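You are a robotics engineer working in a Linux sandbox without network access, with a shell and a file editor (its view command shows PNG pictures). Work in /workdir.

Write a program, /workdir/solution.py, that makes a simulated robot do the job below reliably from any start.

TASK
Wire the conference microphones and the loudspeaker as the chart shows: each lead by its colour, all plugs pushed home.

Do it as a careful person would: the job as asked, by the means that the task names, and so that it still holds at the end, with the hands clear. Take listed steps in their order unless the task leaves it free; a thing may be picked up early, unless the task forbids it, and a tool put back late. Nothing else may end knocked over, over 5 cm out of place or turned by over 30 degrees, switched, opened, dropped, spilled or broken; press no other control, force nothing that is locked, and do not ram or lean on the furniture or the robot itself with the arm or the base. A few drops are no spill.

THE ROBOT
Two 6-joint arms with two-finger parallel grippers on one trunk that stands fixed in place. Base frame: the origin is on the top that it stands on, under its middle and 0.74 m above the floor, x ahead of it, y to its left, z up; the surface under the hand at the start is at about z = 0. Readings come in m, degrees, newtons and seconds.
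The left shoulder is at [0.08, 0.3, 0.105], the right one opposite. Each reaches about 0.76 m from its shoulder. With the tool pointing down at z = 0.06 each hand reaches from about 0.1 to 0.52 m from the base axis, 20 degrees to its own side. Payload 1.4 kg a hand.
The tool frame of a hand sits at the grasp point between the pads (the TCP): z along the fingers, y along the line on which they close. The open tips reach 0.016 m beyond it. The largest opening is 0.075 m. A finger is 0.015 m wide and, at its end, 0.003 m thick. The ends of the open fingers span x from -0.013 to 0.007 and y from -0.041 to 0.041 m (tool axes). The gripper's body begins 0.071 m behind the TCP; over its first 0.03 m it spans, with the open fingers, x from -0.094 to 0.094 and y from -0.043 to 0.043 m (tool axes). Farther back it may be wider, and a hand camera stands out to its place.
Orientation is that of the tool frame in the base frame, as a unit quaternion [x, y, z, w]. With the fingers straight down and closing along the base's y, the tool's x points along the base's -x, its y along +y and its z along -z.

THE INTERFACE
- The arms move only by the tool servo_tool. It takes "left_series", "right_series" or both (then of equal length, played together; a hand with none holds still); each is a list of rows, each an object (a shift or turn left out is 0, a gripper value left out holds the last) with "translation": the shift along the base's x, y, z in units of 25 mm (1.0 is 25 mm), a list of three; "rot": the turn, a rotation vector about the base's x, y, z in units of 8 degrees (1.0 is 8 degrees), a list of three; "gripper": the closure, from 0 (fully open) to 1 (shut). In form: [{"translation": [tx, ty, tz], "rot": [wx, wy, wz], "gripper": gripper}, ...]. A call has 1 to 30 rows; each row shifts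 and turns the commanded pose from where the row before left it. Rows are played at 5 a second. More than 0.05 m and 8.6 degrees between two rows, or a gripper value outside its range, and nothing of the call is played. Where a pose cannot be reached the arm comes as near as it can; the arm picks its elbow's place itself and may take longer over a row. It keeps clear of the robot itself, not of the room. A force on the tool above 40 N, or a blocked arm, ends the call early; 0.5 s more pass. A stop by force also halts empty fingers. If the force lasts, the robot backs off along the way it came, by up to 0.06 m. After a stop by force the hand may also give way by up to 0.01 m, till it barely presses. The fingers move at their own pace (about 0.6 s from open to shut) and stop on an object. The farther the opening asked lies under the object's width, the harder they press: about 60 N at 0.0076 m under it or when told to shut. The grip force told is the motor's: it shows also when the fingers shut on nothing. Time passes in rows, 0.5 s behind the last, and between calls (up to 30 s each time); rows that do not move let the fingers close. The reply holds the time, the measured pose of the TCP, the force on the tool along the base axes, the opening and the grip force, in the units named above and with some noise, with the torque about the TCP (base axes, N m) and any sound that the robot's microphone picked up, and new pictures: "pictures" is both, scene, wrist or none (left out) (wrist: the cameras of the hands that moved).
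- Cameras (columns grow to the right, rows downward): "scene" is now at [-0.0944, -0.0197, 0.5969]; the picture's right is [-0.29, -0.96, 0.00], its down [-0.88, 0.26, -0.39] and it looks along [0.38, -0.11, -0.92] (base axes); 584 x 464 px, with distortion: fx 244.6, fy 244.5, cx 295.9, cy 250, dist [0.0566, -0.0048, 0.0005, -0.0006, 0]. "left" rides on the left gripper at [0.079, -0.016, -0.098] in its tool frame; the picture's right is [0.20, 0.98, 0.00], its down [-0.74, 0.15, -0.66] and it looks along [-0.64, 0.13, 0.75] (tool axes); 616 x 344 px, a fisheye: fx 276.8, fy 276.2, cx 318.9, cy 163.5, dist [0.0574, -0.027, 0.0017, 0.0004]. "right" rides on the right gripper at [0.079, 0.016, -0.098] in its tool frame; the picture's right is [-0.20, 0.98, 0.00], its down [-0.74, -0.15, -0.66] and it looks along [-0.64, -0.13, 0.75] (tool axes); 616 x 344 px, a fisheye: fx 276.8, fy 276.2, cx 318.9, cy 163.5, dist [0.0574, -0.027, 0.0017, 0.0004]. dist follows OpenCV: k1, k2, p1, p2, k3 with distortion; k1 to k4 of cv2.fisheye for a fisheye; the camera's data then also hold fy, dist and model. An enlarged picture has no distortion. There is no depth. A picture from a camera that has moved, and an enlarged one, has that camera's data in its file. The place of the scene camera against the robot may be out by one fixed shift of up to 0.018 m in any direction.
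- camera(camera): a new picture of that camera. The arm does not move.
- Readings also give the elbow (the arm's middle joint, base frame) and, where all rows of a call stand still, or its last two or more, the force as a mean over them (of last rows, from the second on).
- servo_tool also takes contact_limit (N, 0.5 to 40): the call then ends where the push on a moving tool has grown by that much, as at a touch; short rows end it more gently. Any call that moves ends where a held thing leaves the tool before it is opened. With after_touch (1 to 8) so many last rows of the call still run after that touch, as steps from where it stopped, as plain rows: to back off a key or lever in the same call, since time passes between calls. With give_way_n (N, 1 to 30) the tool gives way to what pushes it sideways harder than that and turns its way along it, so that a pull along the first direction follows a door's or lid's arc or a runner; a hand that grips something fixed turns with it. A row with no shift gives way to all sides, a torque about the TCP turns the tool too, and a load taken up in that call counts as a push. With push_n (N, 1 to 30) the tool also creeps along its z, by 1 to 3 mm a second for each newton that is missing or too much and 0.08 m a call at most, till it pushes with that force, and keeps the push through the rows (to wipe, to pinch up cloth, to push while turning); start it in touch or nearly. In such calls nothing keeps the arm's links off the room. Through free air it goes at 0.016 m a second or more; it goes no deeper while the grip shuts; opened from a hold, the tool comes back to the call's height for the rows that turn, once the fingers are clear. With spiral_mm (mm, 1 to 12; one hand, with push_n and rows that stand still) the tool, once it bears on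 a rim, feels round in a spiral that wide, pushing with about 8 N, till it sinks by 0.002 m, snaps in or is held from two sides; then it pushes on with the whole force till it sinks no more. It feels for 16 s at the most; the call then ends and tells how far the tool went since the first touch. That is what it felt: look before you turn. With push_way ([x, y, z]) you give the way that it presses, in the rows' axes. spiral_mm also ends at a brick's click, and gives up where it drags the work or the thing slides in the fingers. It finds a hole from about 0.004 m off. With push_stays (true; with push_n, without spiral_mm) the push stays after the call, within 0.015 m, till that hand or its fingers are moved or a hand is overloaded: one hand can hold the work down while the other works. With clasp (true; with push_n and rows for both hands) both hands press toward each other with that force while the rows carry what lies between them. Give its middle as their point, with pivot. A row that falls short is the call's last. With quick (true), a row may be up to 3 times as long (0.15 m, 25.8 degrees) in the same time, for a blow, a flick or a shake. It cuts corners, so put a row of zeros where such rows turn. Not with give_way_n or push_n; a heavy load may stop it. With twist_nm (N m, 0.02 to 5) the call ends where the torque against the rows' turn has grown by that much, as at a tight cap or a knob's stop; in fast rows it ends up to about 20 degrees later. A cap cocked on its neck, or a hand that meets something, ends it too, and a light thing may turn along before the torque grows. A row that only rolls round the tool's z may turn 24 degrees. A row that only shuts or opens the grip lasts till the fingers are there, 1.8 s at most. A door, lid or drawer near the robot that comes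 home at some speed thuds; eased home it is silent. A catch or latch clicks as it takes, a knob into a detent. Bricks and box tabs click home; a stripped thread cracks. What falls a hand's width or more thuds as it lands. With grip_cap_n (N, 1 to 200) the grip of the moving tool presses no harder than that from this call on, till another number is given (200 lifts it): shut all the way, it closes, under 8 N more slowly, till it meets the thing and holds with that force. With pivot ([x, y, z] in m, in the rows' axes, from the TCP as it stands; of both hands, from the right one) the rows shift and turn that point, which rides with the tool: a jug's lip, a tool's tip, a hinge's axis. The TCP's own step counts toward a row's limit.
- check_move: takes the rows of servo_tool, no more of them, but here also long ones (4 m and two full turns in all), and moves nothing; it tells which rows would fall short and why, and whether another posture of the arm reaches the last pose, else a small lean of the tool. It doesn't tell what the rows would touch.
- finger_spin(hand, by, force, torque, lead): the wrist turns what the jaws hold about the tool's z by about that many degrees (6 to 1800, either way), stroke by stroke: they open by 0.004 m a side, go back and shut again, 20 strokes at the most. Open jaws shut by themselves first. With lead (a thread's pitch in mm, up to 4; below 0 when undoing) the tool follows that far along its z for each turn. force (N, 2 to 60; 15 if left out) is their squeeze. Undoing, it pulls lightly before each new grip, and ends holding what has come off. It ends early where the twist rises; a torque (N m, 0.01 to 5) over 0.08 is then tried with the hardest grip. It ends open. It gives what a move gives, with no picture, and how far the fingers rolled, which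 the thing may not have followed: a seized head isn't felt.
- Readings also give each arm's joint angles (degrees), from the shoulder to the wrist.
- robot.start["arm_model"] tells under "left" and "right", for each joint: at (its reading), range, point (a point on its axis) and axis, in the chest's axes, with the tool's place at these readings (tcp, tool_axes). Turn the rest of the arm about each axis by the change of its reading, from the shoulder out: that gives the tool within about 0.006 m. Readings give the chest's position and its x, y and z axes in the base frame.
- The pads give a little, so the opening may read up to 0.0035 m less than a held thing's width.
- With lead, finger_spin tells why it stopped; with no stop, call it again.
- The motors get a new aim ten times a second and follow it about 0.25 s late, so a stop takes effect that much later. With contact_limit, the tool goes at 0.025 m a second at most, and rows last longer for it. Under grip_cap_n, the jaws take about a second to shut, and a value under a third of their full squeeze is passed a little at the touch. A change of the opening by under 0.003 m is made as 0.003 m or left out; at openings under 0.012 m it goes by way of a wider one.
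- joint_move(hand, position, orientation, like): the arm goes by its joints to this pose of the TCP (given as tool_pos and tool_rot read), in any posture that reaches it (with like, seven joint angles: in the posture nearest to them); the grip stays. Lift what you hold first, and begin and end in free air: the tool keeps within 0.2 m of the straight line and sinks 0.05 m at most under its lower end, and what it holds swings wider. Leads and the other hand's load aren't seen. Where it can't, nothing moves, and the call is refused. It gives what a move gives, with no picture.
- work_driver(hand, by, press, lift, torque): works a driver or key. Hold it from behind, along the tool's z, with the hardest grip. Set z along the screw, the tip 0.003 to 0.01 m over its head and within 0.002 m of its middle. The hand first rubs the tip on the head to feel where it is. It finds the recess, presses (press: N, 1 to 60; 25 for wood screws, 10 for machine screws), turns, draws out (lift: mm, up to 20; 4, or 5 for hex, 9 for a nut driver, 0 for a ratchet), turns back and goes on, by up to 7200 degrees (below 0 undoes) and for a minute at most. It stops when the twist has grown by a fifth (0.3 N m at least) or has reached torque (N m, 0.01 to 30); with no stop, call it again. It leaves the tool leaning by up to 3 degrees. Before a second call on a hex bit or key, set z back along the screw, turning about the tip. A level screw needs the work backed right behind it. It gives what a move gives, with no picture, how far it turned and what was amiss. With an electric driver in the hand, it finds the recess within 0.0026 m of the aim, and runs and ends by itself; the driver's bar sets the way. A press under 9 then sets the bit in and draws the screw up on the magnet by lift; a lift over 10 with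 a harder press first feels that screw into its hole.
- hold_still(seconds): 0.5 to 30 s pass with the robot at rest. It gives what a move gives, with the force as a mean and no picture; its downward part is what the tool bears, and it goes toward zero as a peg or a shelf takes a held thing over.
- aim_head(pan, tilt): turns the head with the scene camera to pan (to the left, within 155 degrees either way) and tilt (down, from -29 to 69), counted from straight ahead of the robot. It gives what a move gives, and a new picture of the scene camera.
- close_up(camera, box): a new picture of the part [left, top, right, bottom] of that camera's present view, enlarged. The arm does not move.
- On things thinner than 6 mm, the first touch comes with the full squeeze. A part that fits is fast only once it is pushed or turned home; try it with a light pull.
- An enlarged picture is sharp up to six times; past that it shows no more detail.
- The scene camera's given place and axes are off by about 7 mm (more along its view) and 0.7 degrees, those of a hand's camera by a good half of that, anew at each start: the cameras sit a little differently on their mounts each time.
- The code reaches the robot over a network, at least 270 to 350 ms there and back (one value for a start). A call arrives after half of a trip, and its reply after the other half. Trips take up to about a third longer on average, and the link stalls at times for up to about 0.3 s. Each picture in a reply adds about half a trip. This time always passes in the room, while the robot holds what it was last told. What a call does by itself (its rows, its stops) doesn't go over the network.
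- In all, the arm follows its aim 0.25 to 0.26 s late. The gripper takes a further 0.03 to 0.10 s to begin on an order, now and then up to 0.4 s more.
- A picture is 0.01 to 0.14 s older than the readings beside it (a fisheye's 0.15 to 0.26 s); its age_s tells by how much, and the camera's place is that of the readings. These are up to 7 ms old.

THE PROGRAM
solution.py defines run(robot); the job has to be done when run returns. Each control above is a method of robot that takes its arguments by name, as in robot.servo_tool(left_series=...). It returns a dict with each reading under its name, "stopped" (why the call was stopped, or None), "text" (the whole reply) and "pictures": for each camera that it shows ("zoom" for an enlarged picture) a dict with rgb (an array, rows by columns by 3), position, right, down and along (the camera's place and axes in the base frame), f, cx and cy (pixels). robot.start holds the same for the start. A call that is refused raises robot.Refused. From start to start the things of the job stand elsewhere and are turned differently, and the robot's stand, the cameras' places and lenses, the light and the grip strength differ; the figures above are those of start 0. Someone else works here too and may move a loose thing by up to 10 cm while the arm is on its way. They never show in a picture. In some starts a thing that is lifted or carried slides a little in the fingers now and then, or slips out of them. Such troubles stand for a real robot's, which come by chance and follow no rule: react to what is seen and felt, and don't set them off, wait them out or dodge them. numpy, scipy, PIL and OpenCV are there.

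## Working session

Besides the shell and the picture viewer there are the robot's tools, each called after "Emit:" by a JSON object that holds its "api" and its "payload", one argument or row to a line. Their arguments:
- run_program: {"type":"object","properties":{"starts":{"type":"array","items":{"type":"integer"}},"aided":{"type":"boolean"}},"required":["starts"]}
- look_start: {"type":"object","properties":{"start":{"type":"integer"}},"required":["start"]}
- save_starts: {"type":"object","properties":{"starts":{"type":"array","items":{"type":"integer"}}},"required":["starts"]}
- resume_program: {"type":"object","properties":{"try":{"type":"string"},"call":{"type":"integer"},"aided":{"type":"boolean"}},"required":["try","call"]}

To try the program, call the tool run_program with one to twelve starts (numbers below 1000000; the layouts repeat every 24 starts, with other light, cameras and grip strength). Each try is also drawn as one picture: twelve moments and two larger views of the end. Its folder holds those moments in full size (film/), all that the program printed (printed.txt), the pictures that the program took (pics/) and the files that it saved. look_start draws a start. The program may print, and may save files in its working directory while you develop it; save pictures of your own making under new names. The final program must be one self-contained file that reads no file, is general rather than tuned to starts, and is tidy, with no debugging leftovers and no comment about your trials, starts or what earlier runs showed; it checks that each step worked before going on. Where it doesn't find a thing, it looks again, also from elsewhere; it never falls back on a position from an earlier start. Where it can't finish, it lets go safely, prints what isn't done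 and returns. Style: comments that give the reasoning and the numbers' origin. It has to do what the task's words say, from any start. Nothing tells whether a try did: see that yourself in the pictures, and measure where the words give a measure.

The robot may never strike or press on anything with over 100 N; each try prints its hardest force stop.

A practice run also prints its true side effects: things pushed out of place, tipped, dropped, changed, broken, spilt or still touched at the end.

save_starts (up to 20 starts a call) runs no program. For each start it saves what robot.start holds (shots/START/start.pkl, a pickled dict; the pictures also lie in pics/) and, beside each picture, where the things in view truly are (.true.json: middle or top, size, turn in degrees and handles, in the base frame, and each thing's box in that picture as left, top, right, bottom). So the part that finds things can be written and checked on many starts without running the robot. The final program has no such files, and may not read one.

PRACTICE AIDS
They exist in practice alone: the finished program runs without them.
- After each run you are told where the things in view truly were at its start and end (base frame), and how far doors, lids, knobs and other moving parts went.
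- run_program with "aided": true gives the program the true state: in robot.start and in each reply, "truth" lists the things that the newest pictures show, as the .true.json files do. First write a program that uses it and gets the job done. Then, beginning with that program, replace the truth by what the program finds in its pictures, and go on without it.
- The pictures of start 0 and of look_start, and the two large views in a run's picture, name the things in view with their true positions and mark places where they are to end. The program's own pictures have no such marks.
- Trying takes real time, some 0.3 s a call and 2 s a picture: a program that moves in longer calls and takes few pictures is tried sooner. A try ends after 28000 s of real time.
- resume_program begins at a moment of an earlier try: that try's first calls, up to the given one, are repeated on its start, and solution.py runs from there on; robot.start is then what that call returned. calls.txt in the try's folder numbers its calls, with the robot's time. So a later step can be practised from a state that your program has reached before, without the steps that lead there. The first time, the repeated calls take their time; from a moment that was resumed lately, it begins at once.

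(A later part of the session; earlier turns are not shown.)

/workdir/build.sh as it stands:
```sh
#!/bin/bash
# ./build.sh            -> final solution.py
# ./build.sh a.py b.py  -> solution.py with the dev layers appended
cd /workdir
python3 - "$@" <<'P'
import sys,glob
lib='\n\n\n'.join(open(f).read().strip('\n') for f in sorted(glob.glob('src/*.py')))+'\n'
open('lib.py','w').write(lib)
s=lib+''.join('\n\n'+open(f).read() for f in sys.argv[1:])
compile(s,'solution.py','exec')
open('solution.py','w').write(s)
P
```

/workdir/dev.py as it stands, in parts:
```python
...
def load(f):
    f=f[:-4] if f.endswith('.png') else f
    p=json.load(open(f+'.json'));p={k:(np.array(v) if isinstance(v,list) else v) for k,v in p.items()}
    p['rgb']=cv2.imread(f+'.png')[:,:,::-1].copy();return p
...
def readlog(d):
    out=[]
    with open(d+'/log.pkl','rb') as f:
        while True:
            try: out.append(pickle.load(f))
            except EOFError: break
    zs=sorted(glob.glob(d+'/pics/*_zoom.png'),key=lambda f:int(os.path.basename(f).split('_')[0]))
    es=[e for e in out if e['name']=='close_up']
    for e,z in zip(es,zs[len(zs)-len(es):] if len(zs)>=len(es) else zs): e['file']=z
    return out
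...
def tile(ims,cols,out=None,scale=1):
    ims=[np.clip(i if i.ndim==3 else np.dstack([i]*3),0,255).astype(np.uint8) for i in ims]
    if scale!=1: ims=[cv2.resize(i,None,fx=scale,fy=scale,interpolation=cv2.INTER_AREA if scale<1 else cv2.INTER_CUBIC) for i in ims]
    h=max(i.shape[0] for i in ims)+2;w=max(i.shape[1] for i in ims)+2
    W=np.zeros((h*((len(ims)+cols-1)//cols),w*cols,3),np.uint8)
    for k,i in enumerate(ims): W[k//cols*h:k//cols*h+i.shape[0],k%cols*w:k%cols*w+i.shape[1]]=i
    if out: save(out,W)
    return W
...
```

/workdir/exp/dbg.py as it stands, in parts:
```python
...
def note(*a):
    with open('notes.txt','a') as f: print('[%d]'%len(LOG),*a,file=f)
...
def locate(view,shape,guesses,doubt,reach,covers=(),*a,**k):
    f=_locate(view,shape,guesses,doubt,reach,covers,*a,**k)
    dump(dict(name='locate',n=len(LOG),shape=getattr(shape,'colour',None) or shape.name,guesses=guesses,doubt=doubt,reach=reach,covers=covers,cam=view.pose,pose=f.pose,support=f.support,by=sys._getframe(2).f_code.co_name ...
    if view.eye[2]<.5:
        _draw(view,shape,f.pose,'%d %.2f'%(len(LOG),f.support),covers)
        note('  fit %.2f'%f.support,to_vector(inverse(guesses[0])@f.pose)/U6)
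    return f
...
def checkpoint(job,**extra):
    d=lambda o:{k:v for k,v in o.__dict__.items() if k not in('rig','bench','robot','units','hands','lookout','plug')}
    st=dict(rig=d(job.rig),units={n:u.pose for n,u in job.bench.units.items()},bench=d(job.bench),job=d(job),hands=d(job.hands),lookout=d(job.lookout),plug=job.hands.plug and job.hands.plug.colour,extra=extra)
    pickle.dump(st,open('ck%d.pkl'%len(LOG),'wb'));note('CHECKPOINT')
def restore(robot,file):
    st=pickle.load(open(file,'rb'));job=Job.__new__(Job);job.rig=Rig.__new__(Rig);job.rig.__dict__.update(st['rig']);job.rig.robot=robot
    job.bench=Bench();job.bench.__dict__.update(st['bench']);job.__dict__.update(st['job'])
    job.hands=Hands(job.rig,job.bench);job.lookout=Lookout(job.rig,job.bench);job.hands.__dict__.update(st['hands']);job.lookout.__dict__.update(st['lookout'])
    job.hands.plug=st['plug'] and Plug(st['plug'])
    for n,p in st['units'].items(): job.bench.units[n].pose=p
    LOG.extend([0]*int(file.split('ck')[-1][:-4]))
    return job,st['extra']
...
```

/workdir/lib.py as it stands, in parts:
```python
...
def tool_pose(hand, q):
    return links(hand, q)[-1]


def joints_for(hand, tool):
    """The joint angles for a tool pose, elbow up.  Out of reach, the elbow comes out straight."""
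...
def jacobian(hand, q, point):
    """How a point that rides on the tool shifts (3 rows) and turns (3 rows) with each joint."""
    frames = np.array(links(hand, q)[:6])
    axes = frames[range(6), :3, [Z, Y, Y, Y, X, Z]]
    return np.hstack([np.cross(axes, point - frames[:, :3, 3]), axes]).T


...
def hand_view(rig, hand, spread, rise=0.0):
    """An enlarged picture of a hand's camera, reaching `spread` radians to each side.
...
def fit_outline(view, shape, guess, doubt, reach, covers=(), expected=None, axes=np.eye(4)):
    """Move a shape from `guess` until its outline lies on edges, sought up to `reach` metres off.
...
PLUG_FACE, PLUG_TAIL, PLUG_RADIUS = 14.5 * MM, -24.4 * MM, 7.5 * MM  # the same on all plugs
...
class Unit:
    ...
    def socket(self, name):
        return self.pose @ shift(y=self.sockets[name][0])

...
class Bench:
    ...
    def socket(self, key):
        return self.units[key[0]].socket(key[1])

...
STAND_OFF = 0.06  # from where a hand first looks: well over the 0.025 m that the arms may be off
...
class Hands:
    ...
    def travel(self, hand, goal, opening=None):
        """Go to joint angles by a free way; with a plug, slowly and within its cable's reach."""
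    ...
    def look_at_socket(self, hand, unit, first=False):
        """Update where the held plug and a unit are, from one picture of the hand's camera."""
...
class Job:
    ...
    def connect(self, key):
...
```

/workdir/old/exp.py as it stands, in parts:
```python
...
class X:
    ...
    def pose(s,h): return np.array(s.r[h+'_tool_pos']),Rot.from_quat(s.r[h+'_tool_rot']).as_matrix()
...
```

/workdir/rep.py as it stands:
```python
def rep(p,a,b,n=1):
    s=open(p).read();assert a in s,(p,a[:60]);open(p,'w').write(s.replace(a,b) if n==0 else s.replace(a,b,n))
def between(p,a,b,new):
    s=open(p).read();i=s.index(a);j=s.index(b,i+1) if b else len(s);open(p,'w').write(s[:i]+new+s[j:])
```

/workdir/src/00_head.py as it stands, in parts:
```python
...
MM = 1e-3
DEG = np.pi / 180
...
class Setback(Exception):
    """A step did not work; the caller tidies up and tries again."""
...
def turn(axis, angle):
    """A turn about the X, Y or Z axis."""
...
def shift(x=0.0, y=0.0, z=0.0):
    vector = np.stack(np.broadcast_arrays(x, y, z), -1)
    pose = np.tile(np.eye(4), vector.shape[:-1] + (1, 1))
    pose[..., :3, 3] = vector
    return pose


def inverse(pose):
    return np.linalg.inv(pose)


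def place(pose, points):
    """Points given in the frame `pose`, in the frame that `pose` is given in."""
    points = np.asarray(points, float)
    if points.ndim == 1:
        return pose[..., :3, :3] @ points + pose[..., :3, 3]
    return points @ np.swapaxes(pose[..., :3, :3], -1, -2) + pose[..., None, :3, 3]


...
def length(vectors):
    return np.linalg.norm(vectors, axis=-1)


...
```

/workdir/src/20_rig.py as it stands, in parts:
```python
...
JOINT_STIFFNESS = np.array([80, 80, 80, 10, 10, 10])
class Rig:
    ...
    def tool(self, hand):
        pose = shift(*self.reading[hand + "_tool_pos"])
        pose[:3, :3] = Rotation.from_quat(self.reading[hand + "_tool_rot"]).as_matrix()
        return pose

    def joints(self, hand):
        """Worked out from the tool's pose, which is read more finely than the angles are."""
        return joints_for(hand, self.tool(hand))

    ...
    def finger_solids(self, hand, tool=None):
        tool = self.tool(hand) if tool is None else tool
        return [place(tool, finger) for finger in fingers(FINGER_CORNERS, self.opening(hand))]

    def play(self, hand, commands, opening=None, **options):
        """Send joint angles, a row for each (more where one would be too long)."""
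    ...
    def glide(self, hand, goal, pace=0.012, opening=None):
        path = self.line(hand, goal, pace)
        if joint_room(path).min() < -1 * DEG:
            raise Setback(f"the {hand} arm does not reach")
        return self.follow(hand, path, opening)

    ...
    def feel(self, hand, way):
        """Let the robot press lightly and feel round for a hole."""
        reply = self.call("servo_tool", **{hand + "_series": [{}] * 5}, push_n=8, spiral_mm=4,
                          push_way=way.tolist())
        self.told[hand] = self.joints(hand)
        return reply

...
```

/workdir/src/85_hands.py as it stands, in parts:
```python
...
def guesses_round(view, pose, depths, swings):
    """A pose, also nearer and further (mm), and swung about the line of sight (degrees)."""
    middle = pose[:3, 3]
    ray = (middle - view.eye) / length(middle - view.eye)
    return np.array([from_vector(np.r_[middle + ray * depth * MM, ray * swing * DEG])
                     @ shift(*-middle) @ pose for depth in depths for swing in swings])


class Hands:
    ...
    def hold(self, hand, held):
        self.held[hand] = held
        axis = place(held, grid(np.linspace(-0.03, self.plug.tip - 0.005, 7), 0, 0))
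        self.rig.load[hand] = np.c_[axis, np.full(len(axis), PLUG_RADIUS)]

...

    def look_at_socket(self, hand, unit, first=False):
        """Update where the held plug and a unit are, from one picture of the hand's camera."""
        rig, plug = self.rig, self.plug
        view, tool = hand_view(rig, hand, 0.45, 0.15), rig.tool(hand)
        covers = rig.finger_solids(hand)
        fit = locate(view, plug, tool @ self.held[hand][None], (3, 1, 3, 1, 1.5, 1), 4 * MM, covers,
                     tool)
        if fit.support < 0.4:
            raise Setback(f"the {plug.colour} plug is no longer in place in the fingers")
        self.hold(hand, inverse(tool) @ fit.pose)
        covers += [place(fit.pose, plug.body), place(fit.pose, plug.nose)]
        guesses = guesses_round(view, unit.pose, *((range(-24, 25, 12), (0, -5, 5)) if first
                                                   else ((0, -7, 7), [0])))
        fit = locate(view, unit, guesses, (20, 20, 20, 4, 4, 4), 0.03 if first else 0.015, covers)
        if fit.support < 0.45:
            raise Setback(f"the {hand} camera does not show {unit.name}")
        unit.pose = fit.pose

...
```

View /workdir/v/a.png

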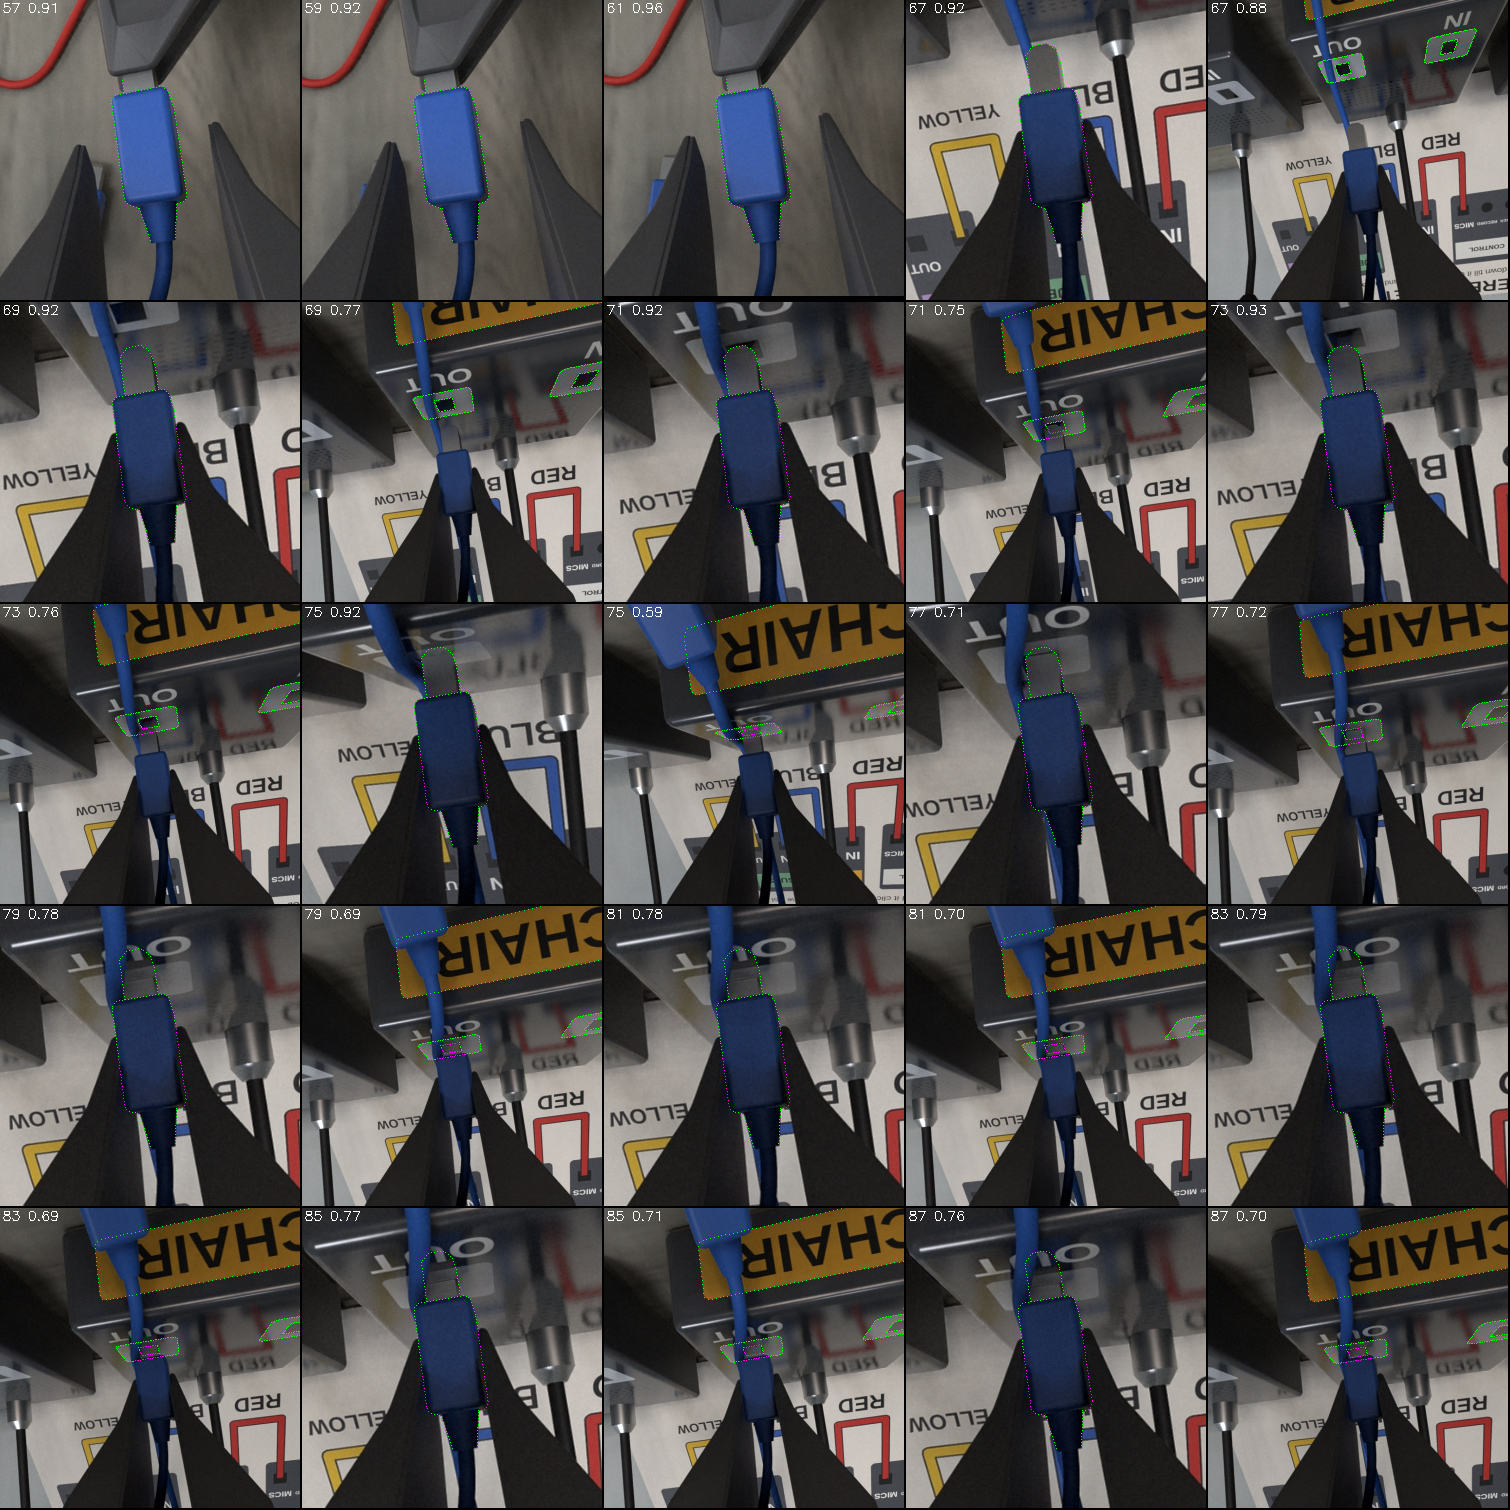

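```bash
cd /workdir && cat > tx.py <<'P'
import sys
from dev import *
d=glob.glob('/workdir/runs/'+sys.argv[1]+'*')[0];ns=[int(x) for x in sys.argv[2].split(',')]
h=sys.argv[3] if len(sys.argv)>3 else 'right'
for e in readlog(d):
    if e.get('n') in ns and 'r' in e:
        print(e['n'],e['name'],{k:(len(v) if 'series' in k else v) for k,v in e['k'].items()})
        for l in e['r']['text'].split('\n'):
            if not l.startswith(('left_' if h=='right' else 'right_','chest','head')) and 'elbow' not in l and 'rot' not in l: print('   ',l[:300])
P
python3 tx.py 023 72,74,76,86; python3 tx.py 021 86; python3 tx.py 019 86
```

```text
72 servo_tool {'right_series': 4}
    t: 132.3
    right_tool_pos: [0.43, -0.1379, 0.0771]
    right_force: [-0.4, 0.9, -0.5]
    right_wrist_torque: [0.0, -0.02, 0.01]
    right_opening: 0.014
    right_finger_force: 54.8
    right_joint angles: [28.9, 6.8, 0.0, 114.7, 21.3, 108.4, 22.4]
    right joints allow a turn about the tool's z of: [90.0, -140.0]
74 servo_tool {'right_series': 5, 'push_n': 8, 'spiral_mm': 4, 'push_way': [-0.031932542186171683, 0.007667233557824787, -0.9994606176729016]}
    t: 151.5
    right_tool_pos: [0.4228, -0.1294, 0.0682]
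    right_force: [-7.0, -10.6, 12.0]
    right_mean force: [-2.34, -1.75, 9.14]
    right_wrist_torque: [-0.09, -0.03, 0.04]
    right_opening: 0.014
    right_finger_force: 55.4
    right_joint angles: [35.3, 5.3, 0.0, 123.0, 10.1, 121.7, 27.3]
    right joints allow a turn about the tool's z of: [90.0, -150.0]
    the right tool went since the first touch: [-0.0067, 0.0028, -0.0015]
76 servo_tool {'right_series': 6}
    t: 154.3
    right_tool_pos: [0.4284, -0.1315, 0.0703]
    right_force: [0.8, -3.7, 6.7]
    right_wrist_torque: [-0.2, -0.08, -0.08]
    right_opening: 0.014
    right_finger_force: 55.4
    right_joint angles: [29.5, 8.2, 0.0, 114.1, 21.5, 107.4, 21.0]
    right joints allow a turn about the tool's z of: [90.0, -150.0]
86 servo_tool {'right_series': 5, 'push_n': 8, 'spiral_mm': 4, 'push_way': [-0.0394380028496015, 0.012520516404569925, -0.999143573566981]}
    t: 182.5
    right_tool_pos: [0.4278, -0.1331, 0.0625]
    right_force: [-4.4, -4.7, 12.9]
    right_mean force: [-2.46, -5.91, 10.34]
    right_wrist_torque: [-0.22, 0.02, -0.23]
    right_opening: 0.014
    right_finger_force: 55.5
    right_joint angles: [29.4, 8.1, 0.0, 116.4, 18.7, 107.5, 21.2]
    right joints allow a turn about the tool's z of: [90.0, -150.0]
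    the right tool went since the first touch: [-0.0002, 0.0005, -0.0009]
86 servo_tool {'right_series': 5, 'push_n': 8, 'spiral_mm': 4, 'push_way': [0, 0, -1]}
    t: 145.5
    right_tool_pos: [0.4321, -0.1372, 0.067]
    right_force: [-0.7, -0.7, 0.8]
    right_mean force: [-2.44, -0.73, 9.22]
    right_wrist_torque: [0.06, 0.0, -0.01]
    right_opening: 0.014
    right_finger_force: 55.1
    right_joint angles: [26.8, 13.1, 0.0, 106.0, 31.6, 103.9, 24.0]
    right joints allow a turn about the tool's z of: [90.0, -150.0]
    the right tool went since the first touch: [0.003, -0.0006, -0.0075]
    stopped in row 5 (right hand): it sank and bears again, or is held from two sides; the commanded pose is now the measured one
86 servo_tool {'right_series': 10, 'push_n': 25, 'spiral_mm': 4, 'push_way': [0, 0, -1]}
    t: 150.0
    right_tool_pos: [0.4319, -0.1379, 0.0639]
    right_force: [-1.9, -0.2, 0.2]
    right_mean force: [-1.21, -0.26, 9.67]
    right_wrist_torque: [-0.12, 0.02, 0.05]
    right_opening: 0.014
    right_finger_force: 54.7
    right_joint angles: [26.9, 9.9, 0.0, 112.3, 23.9, 104.2, 24.0]
    right joints allow a turn about the tool's z of: [90.0, -150.0]
    the right tool went since the first touch: [0.0023, -0.0017, -0.0091]
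    stopped in row 10 (right hand): it sank and bears again, or is held from two sides; the commanded pose is now the measured one
```

```bash
cd /workdir && python3 - <<'P'
from rep import *
f='src/20_rig.py'
between(f,'    def feel(','    def press(','')
between(f,'    def follow(','        end = self.joints(hand)','''    def led(self, hand, path):
        """The commands for a path of joint angles: each joint's lies ahead by its lag."""
        steps = np.diff(np.vstack([self.joints(hand), path]), axis=0)
        ways = np.where(np.abs(steps) > 0.01 * DEG, np.sign(steps), 0)
        return path + self.lag[hand][0] * (ways < 0) + self.lag[hand][1] * (ways > 0), ways

    def follow(self, hand, path, opening=None):
        """Move along a path of joint angles, a row for each.

        At the end the joints' lead is taken back: they stay where friction holds them, without
        creeping on.  What is still missing then corrects the lag for the next move.
        """
        lag = self.lag[hand]
        commands, ways = self.led(hand, path)
        reply = self.play(hand, [*commands, commands[-1], commands[-1], path[-1]], opening)
''')
between(f,'    def press(','def joint_line','''    def stroke(self, hand, tools, point, forces):
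        """Move through tool poses, a row for each, while a point on the tool presses with forces."""
        path = joints_for(hand, tools)
        commands = self.led(hand, path)[0]
        commands += [force_lead(hand, q, point, force) for q, force in zip(path, forces)]
        return self.play(hand, [*commands, commands[-1], commands[-1]])

    def press(self, hand, point, force):
        """Press with a point on the tool, from wherever it stands."""
        q = self.joints(hand)
        goal = q + force_lead(hand, q, point, force)
        return self.play(hand, [(self.told[hand] + goal) / 2] + [goal] * 4)


def force_lead(hand, q, point, force):
    """How far the joints' commands must lie ahead for a point (tool frame) to exert a force."""
    return force @ jacobian(hand, q, place(tool_pose(hand, q), point))[:3] / JOINT_STIFFNESS


''')
P
cat > exp/e14.py <<'P'
def trials(self,hand,key,seat,cases):
    rig,plug=self.rig,self.plug
    unit=replace(self.bench.units[key[0]]);nose=plug.tip-PLUG_FACE
    def tool_at(x,y,z,tilt,yaw=0):
        return unit.socket(key[1])@shift(x*MM,y*MM,z*MM)@turn(Z,yaw*DEG)@turn(Y,tilt*DEG)@shift(z=nose)@seat@inverse(self.held[hand])
    def tip(): return place(inverse(unit.socket(key[1]))@rig.tool(hand)@self.held[hand],[plug.tip,0,0])/MM
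    def ax(): return (inverse(unit.pose)@rig.tool(hand)@self.held[hand])[:2,0]/DEG
    self.look_at_socket(hand,unit,first=True)
    rig.glide(hand,tool_at(0,0,18,0),.008);self.look_at_socket(hand,unit)
    for dx,dy,tilt,dt,yaw,F in cases:
        for k in range(4):
            rig.glide(hand,tool_at(dx-4,dy,5,tilt+dt,yaw),.008);self.look_at_socket(hand,unit)
            if length(tip()[:2]-[dx-4,dy])<1.2: break
        t0=tip()
        keys=np.array([(0,-4,t0[2],tilt,0),(4,-4,0,tilt,0),(6,-4,-1,tilt,F),(18,4,-2,tilt,F),(24,0,-8,0,F)])
        x,z,t,f=[np.interp(np.arange(1,25),keys[:,0],c) for c in keys.T[1:]]
        pt=place(self.held[hand],[plug.tip,0,0])
        r=rig.stroke(hand,tool_at(x+dx,dy,z,t+dt,yaw),pt,-f[:,None]*unit.pose[:3,2])
        self.look_at_socket(hand,unit)
        note('CASE',(dx,dy,tilt,dt,yaw,F),k,t0,'->',tip(),ax(),r.get(hand+'_mean force'),r.get('heard'))
        rig.press(hand,pt,np.zeros(3))
        for k in range(3):
            rig.glide(hand,shift(z=.014)@rig.tool(hand),.004);self.look_at_socket(hand,unit)
            if tip()[2]>1: break
CASES=[(dx,dy,tilt,dt,yaw,F) for tilt,F in ((0,3),(5,3),(5,6)) for dx,dy,dt,yaw in ((0,0,0,0),(-2,0,0,0),(2,0,0,0),(0,1.5,0,0),(0,-1.5,0,0),(0,0,4,3),(0,0,-4,-3))]
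class Done(Exception): pass
def run(robot):
    job,_=restore(robot,'/workdir/runs/023_start3/ck22.pkl')
    def pi(s,hand,key,seat):
        T=s.bench.socket(key)@shift(z=s.plug.tip-PLUG_FACE+.01)@seat@inverse(s.held[hand])@shift(z=-STAND_OFF)
        s.travel(hand,joints_for(hand,T));checkpoint(job,hand=hand,key=key,seat=seat)
        trials(s,hand,key,seat,CASES);raise Done
    Hands.plug_in=pi
    try: job.connect(('CHAIR','OUT'))
    except (Done,Setback) as e: print(e)
P
./build.sh exp/dbg.py exp/e14.py
```

```text
(no output)
```

Emit:
{"api": "resume_program", "payload": {
  "try": "023_start3",
  "call": 22
}}

```text
start 3: the program ran to its end; ended at 521 s after 270 calls; force stops 0; side effects: conf blue a is still touched; conf blue lead is still touched; picture: runs/024_start3/film.png
truly, at the start (base frame, m): white lead middle [0.186, 0.178, 0.003]; white plug middle [0.275, 0.218, 0.008], turned -87.0 degrees; white plug middle [0.278, 0.146, 0.008], turned -87.0 degrees; red lead middle [0.236, 0.019, 0.003]; red plug middle [0.309, 0.082, 0.008], turned -71.0 degrees; red plug middle [0.332, 0.014, 0.008], turned -71.0 degrees; blue lead middle [0.218, -0.132, 0.003]; blue plug middle [0.308, -0.095, 0.008], turned -90.0 degrees; blue plug middle [0.308, -0.167, 0.008], turned -90.0 degrees; yellow lead middle [0.233, -0.309, 0.003]; yellow plug middle [0.327, -0.286, 0.008], turned -99.0 degrees; yellow plug middle [0.317, -0.358, 0.008], turned -98.0 degrees; loudspeaker middle [0.518, 0.249, 0.076], turned -79.0 degrees; guest microphone middle [0.463, -0.25, 0.115], turned -90.0 degrees; clerk microphone middle [0.46, -0.389, 0.115], turned -88.0 degrees; control unit middle [0.463, 0.08, 0.021], turned -90.0 degrees
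truly, at the end (base frame, m): white lead middle [0.186, 0.178, 0.003]; white plug middle [0.275, 0.218, 0.008], turned -87.0 degrees; white plug middle [0.278, 0.146, 0.008], turned -87.0 degrees; red lead middle [0.236, 0.019, 0.003]; red plug middle [0.309, 0.082, 0.008], turned -71.0 degrees; red plug middle [0.332, 0.014, 0.008], turned -71.0 degrees; blue lead middle [0.447, -0.136, 0.105]; blue plug middle [0.437, -0.131, 0.081], turned 2.0 degrees; blue plug middle [0.362, -0.13, 0.02], turned -28.0 degrees; yellow lead middle [0.233, -0.31, 0.003]; yellow plug middle [0.327, -0.287, 0.008], turned -98.0 degrees; yellow plug middle [0.317, -0.358, 0.008], turned -98.0 degrees; chair microphone middle [0.461, -0.099, 0.115], turned -89.0 degrees; guest microphone middle [0.463, -0.25, 0.115], turned -90.0 degrees; wiring chart middle [0.642, -0.08, 0.133], turned -90.0 degrees; control unit middle [0.463, 0.08, 0.021], turned -90.0 degrees
```

```bash
cd /workdir && grep -E "CASE|CHECK|EXTRA|SETB" runs/024_start3/notes.txt | cut -c1-220
```

```text
[22] CHECKPOINT
[68] CHECKPOINT
[81] CASE (0, 0, 0, 0, 0, 3) 3 [-3.3 -0.8  5.6] -> [-0.8  0.2 -3.8] [0.3 0.2] [3.61, 1.78, 5.93] None
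[90] CASE (-2, 0, 0, 0, 0, 3) 1 [-5.4  0.4  4. ] -> [-2.3  1.6  0.1] [1.2 0.3] [3.53, 1.78, 5.9] None
[99] CASE (2, 0, 0, 0, 0, 3) 1 [-1.  -0.4  4.3] -> [-0.1  0.1 -3.5] [0.6 0.1] [3.89, 2.27, 4.84] None
[106] CASE (0, 1.5, 0, 0, 0, 3) 0 [-4.9  1.7  4.2] -> [-0.1  0.2 -3.4] [ 0.6 -0.1] [3.86, 1.51, 5.32] None
[113] CASE (0, -1.5, 0, 0, 0, 3) 0 [-4.5 -2.5  4.1] -> [ 0.2  0.1 -3.3] [1.  0.4] [4.59, 2.18, 3.91] None
[122] CASE (0, 0, 0, 4, 3, 3) 1 [-3.5 -0.   7.6] -> [-1.2  0.  -2.1] [-3.9  0.2] [3.59, 1.42, 5.36] None
[131] CASE (0, 0, 0, -4, -3, 3) 1 [-4.6 -0.7  5.2] -> [-1.2  0.2 -3.3] [ 2.  -0.4] [3.39, 2.49, 5.05] None
[140] CASE (0, 0, 5, 0, 0, 3) 1 [-4.  -0.2  5.1] -> [-0.5  0.2 -3.4] [ 0.3 -0.2] [4.21, 2.09, 4.06] None
[149] CASE (-2, 0, 5, 0, 0, 3) 1 [-5.9  0.5  5.7] -> [-0.1  0.1 -3.3] [0.8 0. ] [4.59, 2.04, 4.18] None
[162] CASE (2, 0, 5, 0, 0, 3) 3 [0.5 0.7 7.8] -> [-5.6  0.6 -0.7] [0.8 1.3] [3.39, 1.95, 4.51] None
[171] CASE (0, 1.5, 5, 0, 0, 3) 1 [-3.1  1.7  5.2] -> [-7.4  0.5  0.3] [-0.4  1.4] [3.53, 1.77, 5.53] None
[182] CASE (0, -1.5, 5, 0, 0, 3) 2 [-3.6 -1.4  7.5] -> [-7.1  0.5 -0.2] [0. 2.] [3.95, 2.04, 4.66] None
[195] CASE (0, 0, 5, 4, 3, 3) 3 [-1.8  0.8  6.9] -> [-3.3 -0.1  0.2] [-4.4 -0. ] [3.39, 1.34, 6.21] None
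[202] CASE (0, 0, 5, -4, -3, 3) 0 [-4.4  1.   7. ] -> [-4.9  0.7 -2.4] [2.3 0.7] [3.81, 2.38, 4.34] None
[213] CASE (0, 0, 5, 0, 0, 6) 2 [-4.2 -0.7  8.9] -> [-5.1 -0.9  1.3] [1.6 0.4] [2.01, 1.09, 9.32] None
[226] CASE (-2, 0, 5, 0, 0, 6) 3 [-4.4  0.2  8.3] -> [-9.1  0.3  1.6] [0.6 1. ] [2.63, 1.38, 8.82] None
[237] CASE (2, 0, 5, 0, 0, 6) 2 [-1.6  0.9  7.1] -> [-5.5  0.5 -1. ] [-1.5  1.3] [2.4, 1.89, 8.31] None
[250] CASE (0, 1.5, 5, 0, 0, 6) 3 [-1.4  2.2  9.8] -> [-4.2  0.8  0.6] [ 0.4 -0.4] [2.28, 1.25, 8.84] None
[263] CASE (0, -1.5, 5, 0, 0, 6) 3 [-2.  -2.1  9.8] -> [-6.2 -1.6  1.3] [0.6 0.7] [1.8, 0.77, 9.64] None
[276] CASE (0, 0, 5, 4, 3, 6) 3 [1.4 0.9 9. ] -> [-4.8 -1.1  0.1] [-6.  -0.4] [3.59, 1.34, 7.77] None
[289] CASE (0, 0, 5, -4, -3, 6) 3 [ 5.2  2.  10. ] -> [-3.8  0.6 -4. ] [5.4 0.7] [4.18, 2.11, 4.49] None
```

```bash
cd /workdir && python3 - <<'P'
from dev import *
L=readlog('runs/024_start3')
ims=[]
for e in L:
    if e['name']=='close_up' and e['n'] in (79,81,90,149,160,162,169,171,224,226,287,289):
        im=load(e['file'])['rgb'];h=im.shape[0];im=cv2.resize(im[int(.1*h):int(.8*h),int(.15*h):int(.85*h)],(370,370),interpolation=cv2.INTER_AREA)*1.5
        im=np.clip(im,0,255).astype(np.uint8);cv2.putText(im,str(e['n']),(2,14),0,.5,(255,255,255));ims.append(im)
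tile(ims,4,'v/a.png')
P
awk -F'[][]' '$2>=148 && $2<=172' runs/024_start3/notes.txt | cut -c1-150
```

```text
[149]   fit 0.83 [-0.  -0.  -0.  -0.4 -0.  -0.7]
[149]   fit 0.69 [ 0.   0.9 -0.4 -0.1  0.   0.3]
[149]    tip [ -0.1 -33.9  -3.3] axis [0.8 0. ] yaw -179.9
[149] CASE (-2, 0, 5, 0, 0, 3) 1 [-5.9  0.5  5.7] -> [-0.1  0.1 -3.3] [0.8 0. ] [4.59, 2.04, 4.18] None
[150]    press 0 [-2.35, -0.82, -0.14] None
[152]   fit 0.93 [ 0.   0.   0.   0.4 -0.   0.6]
[152]   fit 0.75 [ 0.  -0.4  0.5 -0.  -0.1 -0.3]
[152]    tip [  1.  -33.3  11.3] axis [0.2 0. ] yaw 179.7
[154]   fit 0.67 [-0.1  0.3 -0.1  1.3  0.4 -0.4]
[154]   fit 0.79 [ 0.1 -1.1  0.2  0.   0.2 -0.1]
[154]    tip [ -0.7 -31.5   5.4] axis [-4.5 -0.4] yaw 178.6
[156]   fit 0.82 [ 0.  -0.  -0.1  1.8  0.2  0.3]
[156]   fit 0.80 [-0.4  1.3 -0.1  0.  -0.1  0.2]
[156]    tip [ -0.2 -34.7   4.7] axis [-5.5 -0.2] yaw 178.1
[158]   fit 0.70 [-0.   0.3 -0.   0.8  0.   1.3]
[158]   fit 0.79 [-0.2  0.1  0.2 -0.1  0.2  0. ]
[158]    tip [ -0.1 -32.3   9.1] axis [-5.6  0.2] yaw 179.1
[160]   fit 0.70 [-0.1 -0.  -0.   0.1  0.1 -1.3]
[160]   fit 0.79 [-0.2 -0.1 -0.1  0.  -0.   0. ]
[160]    tip [  0.5 -33.3   7.8] axis [-3.8  0. ] yaw 179.9
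[162]   fit 0.57 [-1.6  5.   0.2 -0.7 -1.4 -0.8]
[162]   fit 0.71 [ 0.7  0.5 -0.8  0.  -0.1  0.3]
[162]    tip [ -5.6 -33.4  -0.7] axis [0.8 1.3] yaw -179.2
[162] CASE (2, 0, 5, 0, 0, 3) 3 [0.5 0.7 7.8] -> [-5.6  0.6 -0.7] [0.8 1.3] [3.39, 1.95, 4.51] None
[163]    press 0 [-3.94, -2.25, -0.45] None
[165]   fit 0.68 [ 0.9 -2.9 -0.3  1.4  1.1 -1.1]
[165]   fit 0.77 [-0.1 -0.9  0.3  0.1  0.2 -0.4]
[165]    tip [ -0.2 -33.5  13.5] axis [2.3 0.4] yaw 179.4
[167]   fit 0.62 [-0.4  1.1 -0.1 -0.1 -0.1 -0.8]
[167]   fit 0.80 [-0.3 -0.1  0.7  0.1  0.   0.1]
[167]    tip [ -4.9 -34.2   5.6] axis [-4.3  0. ] yaw -180.0
[169]   fit 0.61 [ 0.5 -1.4  0.  -0.   0.2  0.6]
[169]   fit 0.81 [ 0.4 -0.2  0.1 -0.  -0.1 -0.2]
[169]    tip [ -3.1 -32.3   5.2] axis [-5.5 -0.1] yaw -179.7
[171]   fit 0.53 [-1.9  5.3  0.1 -1.6 -1.5  0.4]
[171]   fit 0.75 [-0.2  1.4 -1.  -0.1 -0.1  0.5]
[171]    tip [ -7.4 -33.5   0.3] axis [-0.4  1.4] yaw -178.8
[171] CASE (0, 1.5, 5, 0, 0, 3) 1 [-3.1  1.7  5.2] -> [-7.4  0.5  0.3] [-0.4  1.4] [3.53, 1.77, 5.53] None
[172]    press 0 [-3.46, -1.35, -0.59] None
```

View /workdir/v/a.png

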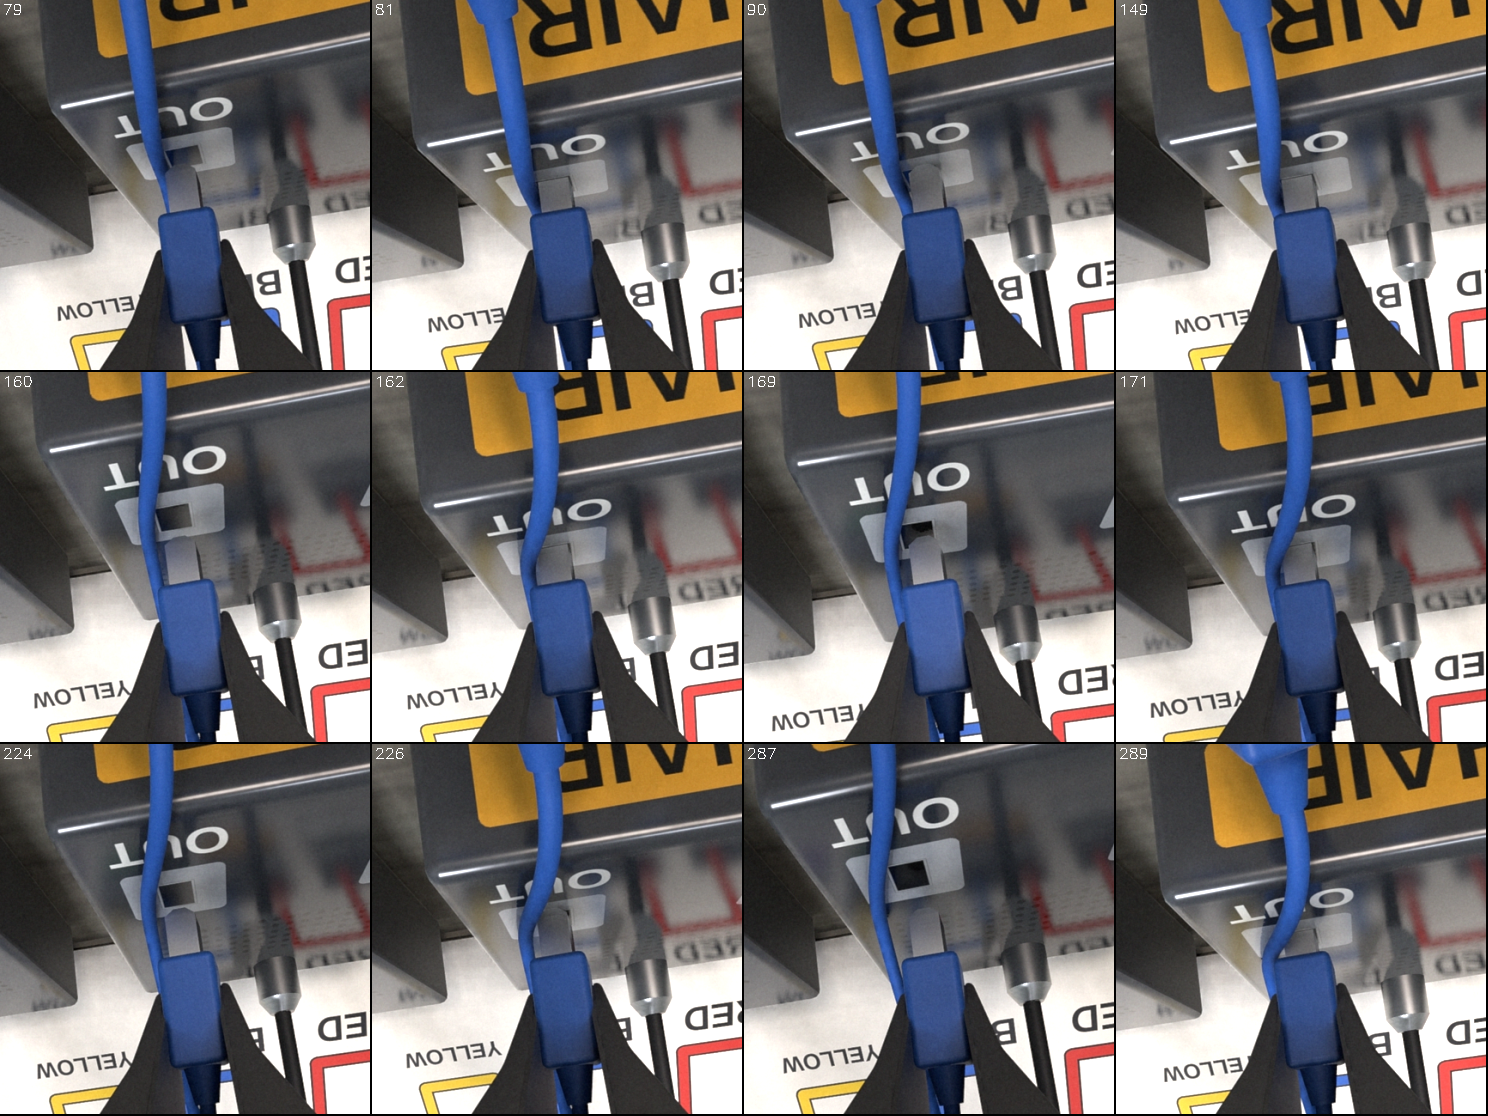

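```bash
cd /workdir && python3 - <<'P'
from rep import *
f='src/85_hands.py'
between(f,'    def look_at_socket(','        guesses = guesses_round(view, unit.pose','''    def check_hold(self, hand, view):
        """Follow a plug that has slid in the jaws: along the pads, or turning between them.

        Its own cable, or a glint, can draw a fit aside, so the pose from the time of the grip is
        kept unless another one fits clearly better.
        """
        tool, covers = self.rig.tool(hand), self.rig.finger_solids(hand)
        pose = tool @ self.held[hand]
        fit = fit_outline(view, self.plug, pose, (0.01, 0.1, 0.01, 0.01, 0.01, 0.01), 0, covers,
                          axes=tool)
        if fit.support < 0.85:
            pads = tool @ shift(z=0.01)
            turned = pads @ turn(Y, np.array([0, -15, 15, -30, 30]) * DEG) @ inverse(pads) @ pose
            slid = locate(view, self.plug, turned, (2, 0.1, 2, 0.01, 2, 0.01), 0.009, covers, tool)
            if slid.support > max(fit.support + 0.1, 0.6):
                fit = slid
                self.hold(hand, inverse(tool) @ slid.pose)
        if fit.support < 0.35:
            raise Setback(f"the {self.plug.colour} plug is no longer in place in the fingers")

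    def look_at_socket(self, hand, unit, first=False):
        """Update where the held plug and a unit are, from one picture of the hand's camera."""
        rig, plug = self.rig, self.plug
        view = hand_view(rig, hand, 0.45, 0.15)
        self.check_hold(hand, view)
        pose = rig.tool(hand) @ self.held[hand]
        covers = rig.finger_solids(hand) + [place(pose, plug.body), place(pose, plug.nose)]
''')
s=open('exp/e14.py').read()
s=s.replace("(18,4,-2,tilt,F),(24,0,-8,0,F)","(20,7,-2,tilt,F),(26,3,-8,0,F+2)").replace("np.arange(1,25)","np.arange(1,27)")
s=s[:s.index('class Done')]+'''def run(robot):
    job,x=restore(robot,'/workdir/runs/024_start3/ck68.pkl')
    trials(job.hands,x['hand'],x['key'],x['seat'],CASES)
'''
s=s.replace("((0,3),(5,3),(5,6))","((0,3),(4,2),(4,4))").replace("(-2,0,0,0),(2,0,0,0),(0,1.5,0,0),(0,-1.5,0,0)","(-3,0,0,0),(3,0,0,0),(0,2,0,0),(0,-2,0,0)")
open('exp/e14.py','w').write(s)
P
./build.sh exp/dbg.py exp/e14.py
```

```text
(no output)
```

Emit:
{"api": "resume_program", "payload": {
  "try": "024_start3",
  "call": 68
}}

```text
start 3: the program ran to its end; ended at 530 s after 214 calls; force stops 0; side effects: conf blue a is still touched; picture: runs/025_start3/film.png
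truly, at the start (base frame, m): white lead middle [0.186, 0.178, 0.003]; white plug middle [0.275, 0.218, 0.008], turned -87.0 degrees; white plug middle [0.278, 0.146, 0.008], turned -87.0 degrees; red lead middle [0.236, 0.019, 0.003]; red plug middle [0.309, 0.082, 0.008], turned -71.0 degrees; red plug middle [0.332, 0.014, 0.008], turned -71.0 degrees; blue lead middle [0.218, -0.132, 0.003]; blue plug middle [0.308, -0.095, 0.008], turned -90.0 degrees; blue plug middle [0.308, -0.167, 0.008], turned -90.0 degrees; yellow lead middle [0.233, -0.309, 0.003]; yellow plug middle [0.327, -0.286, 0.008], turned -99.0 degrees; yellow plug middle [0.317, -0.358, 0.008], turned -98.0 degrees; loudspeaker middle [0.518, 0.249, 0.076], turned -79.0 degrees; guest microphone middle [0.463, -0.25, 0.115], turned -90.0 degrees; clerk microphone middle [0.46, -0.389, 0.115], turned -88.0 degrees; control unit middle [0.463, 0.08, 0.021], turned -90.0 degrees
truly, at the end (base frame, m): white lead middle [0.186, 0.178, 0.003]; white plug middle [0.275, 0.218, 0.008], turned -87.0 degrees; white plug middle [0.278, 0.146, 0.008], turned -87.0 degrees; red lead middle [0.236, 0.019, 0.003]; red plug middle [0.309, 0.082, 0.008], turned -71.0 degrees; red plug middle [0.332, 0.014, 0.008], turned -71.0 degrees; blue lead middle [0.447, -0.135, 0.108]; blue plug middle [0.437, -0.13, 0.085], turned -2.0 degrees; blue plug middle [0.366, -0.129, 0.02], turned -11.0 degrees; yellow lead middle [0.233, -0.309, 0.003]; yellow plug middle [0.327, -0.287, 0.008], turned -98.0 degrees; yellow plug middle [0.317, -0.358, 0.008], turned -98.0 degrees; chair microphone middle [0.461, -0.099, 0.115], turned -90.0 degrees; guest microphone middle [0.463, -0.25, 0.115], turned -90.0 degrees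; wiring chart middle [0.642, -0.08, 0.133], turned -90.0 degrees; control unit middle [0.463, 0.08, 0.021], turned -90.0 degrees
```

```bash
cd /workdir && grep -E "CASE|CHECK|EXTRA|SETB" runs/025_start3/notes.txt | cut -c1-220
```

```text
[75] CASE (0, 0, 0, 0, 0, 3) 0 [-3.8 -0.9  5.5] -> [-0.5  0.1 -6.5] [-0.2 -0.2] [2.57, 0.4, 5.33] None
[82] CASE (-3, 0, 0, 0, 0, 3) 0 [-7.8 -0.4  4.1] -> [-0.2  0.2 -4.1] [ 0.7 -0. ] [3.49, 1.78, 7.26] None
[91] CASE (3, 0, 0, 0, 0, 3) 1 [-1.   0.5  2.9] -> [-0.3  0.2 -3.9] [-0.7  0. ] [2.21, 1.79, 6.81] None
[104] CASE (0, 2, 0, 0, 0, 3) 3 [-5.   2.2  5.1] -> [-0.5  0.3 -6.3] [-0.  -0.2] [3.54, 1.15, 6.13] None
[111] CASE (0, -2, 0, 0, 0, 3) 0 [-3.9 -1.9  6.5] -> [-0.2  0.2 -3.9] [0.  0.3] [3.17, 1.73, 6.61] None
[118] CASE (0, 0, 0, 4, 3, 3) 0 [-4.6  0.3  5.8] -> [-0.5  0.2 -2.7] [-3.9  0. ] [3.23, 1.57, 6.5] None
[129] CASE (0, 0, 0, -4, -3, 3) 2 [-3.8  0.8  5.2] -> [-0.1  0.3 -3.3] [ 3.9 -0.5] [2.7, 1.65, 7.28] None
[142] CASE (0, 0, 4, 0, 0, 2) 3 [-4.4  0.1  3.8] -> [-0.1  0.3 -3.6] [-0.  -0.2] [3.69, 1.91, 5.81] None
[155] CASE (-3, 0, 4, 0, 0, 2) 3 [-9.2  2.6  4.7] -> [-0.1  0.3 -3.5] [0.2 0.5] [4.1, 2.24, 5.11] None
[166] CASE (3, 0, 4, 0, 0, 2) 2 [-0.6 -0.6  5.6] -> [-0.1  0.3 -3.8] [-0.7 -0.2] [2.66, 1.58, 6.2] None
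[175] CASE (0, 2, 4, 0, 0, 2) 1 [-4.3  1.1  3.4] -> [-0.1  0.3 -3.4] [-0.1  0. ] [3.91, 2.0, 4.79] None
[184] CASE (0, -2, 4, 0, 0, 2) 1 [-4.4 -1.4  4.4] -> [-0.1  0.3 -3.5] [-0.5  0.5] [3.53, 1.68, 4.67] None
[193] CASE (0, 0, 4, 4, 3, 2) 1 [-3.2  0.8  5.1] -> [-0.5  0.2 -2.6] [-4.2 -0. ] [4.46, 1.51, 5.05] None
[204] CASE (0, 0, 4, -4, -3, 2) 2 [-3.8 -0.2  7.1] -> [-0.   0.3 -3. ] [ 3.4 -0.4] [3.13, 2.09, 5.74] None
[213] CASE (0, 0, 4, 0, 0, 4) 1 [-3.4  0.6  9. ] -> [-0.3  0.3 -6.7] [-0.7  0.4] [4.44, 2.33, 5.91] None
[220] CASE (-3, 0, 4, 0, 0, 4) 0 [-6.9  0.8  6.4] -> [-1.7  0.4  0.1] [0.3 0.2] [3.07, 1.97, 8.45] None
[233] CASE (3, 0, 4, 0, 0, 4) 3 [1.7 0.3 8.1] -> [-0.3  0.3 -6.6] [-1.1 -0.2] [3.84, 2.42, 6.17] None
[246] CASE (0, 2, 4, 0, 0, 4) 3 [-1.1  3.2 10.5] -> [-0.4  0.3 -6.5] [-0.9 -0.1] [4.37, 1.72, 5.58] None
[259] CASE (0, -2, 4, 0, 0, 4) 3 [-1.  -0.3  8.2] -> [-0.2  0.2 -3.7] [-0.8  0.5] [4.72, 2.54, 5.88] None
[272] CASE (0, 0, 4, 4, 3, 4) 3 [-0.9  2.   8.6] -> [-0.4  0.2 -2.8] [-4.8 -0.2] [4.46, 1.63, 6.43] None
[279] CASE (0, 0, 4, -4, -3, 4) 0 [-4.5 -0.3 12.2] -> [ 0.   0.3 -3.2] [ 3.5 -0.3] [4.8, 1.6, 4.3] None
```

```bash
cd /workdir && ls -l --time-style=full-iso solution.py runs/025_start3/{notes.txt,film.png,solution.py} runs/024_start3/{notes.txt,solution.py} exp/e14.py | cut -c23-; ls -l --time-style=full-iso runs/025_start3/fit_* | sed -n '1p;50p;$p' | cut -c23-; du -sh runs; df -h . | tail -1
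```

```text
nt    1799 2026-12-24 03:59:56.805938535 +0000 exp/e14.py
nt   20275 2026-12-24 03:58:19.845598830 +0000 runs/024_start3/notes.txt
nt   83460 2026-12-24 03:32:07.206003515 +0000 runs/024_start3/solution.py
nt 1152218 1970-01-01 00:00:00.000000000 +0000 runs/025_start3/film.png
nt   17985 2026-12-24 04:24:07.222409402 +0000 runs/025_start3/notes.txt
nt   83933 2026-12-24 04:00:16.824379244 +0000 runs/025_start3/solution.py
nt   83933 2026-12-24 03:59:56.879658010 +0000 solution.py
nt 41066 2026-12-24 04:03:03.115161266 +0000 runs/025_start3/fit_069_1.jpg
nt 46992 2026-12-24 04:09:03.295292912 +0000 runs/025_start3/fit_127_50.jpg
nt 44097 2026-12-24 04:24:07.222041572 +0000 runs/025_start3/fit_282_185.jpg
450M	runs
/dev/vda        252G  2.0G   80G   3% /
```

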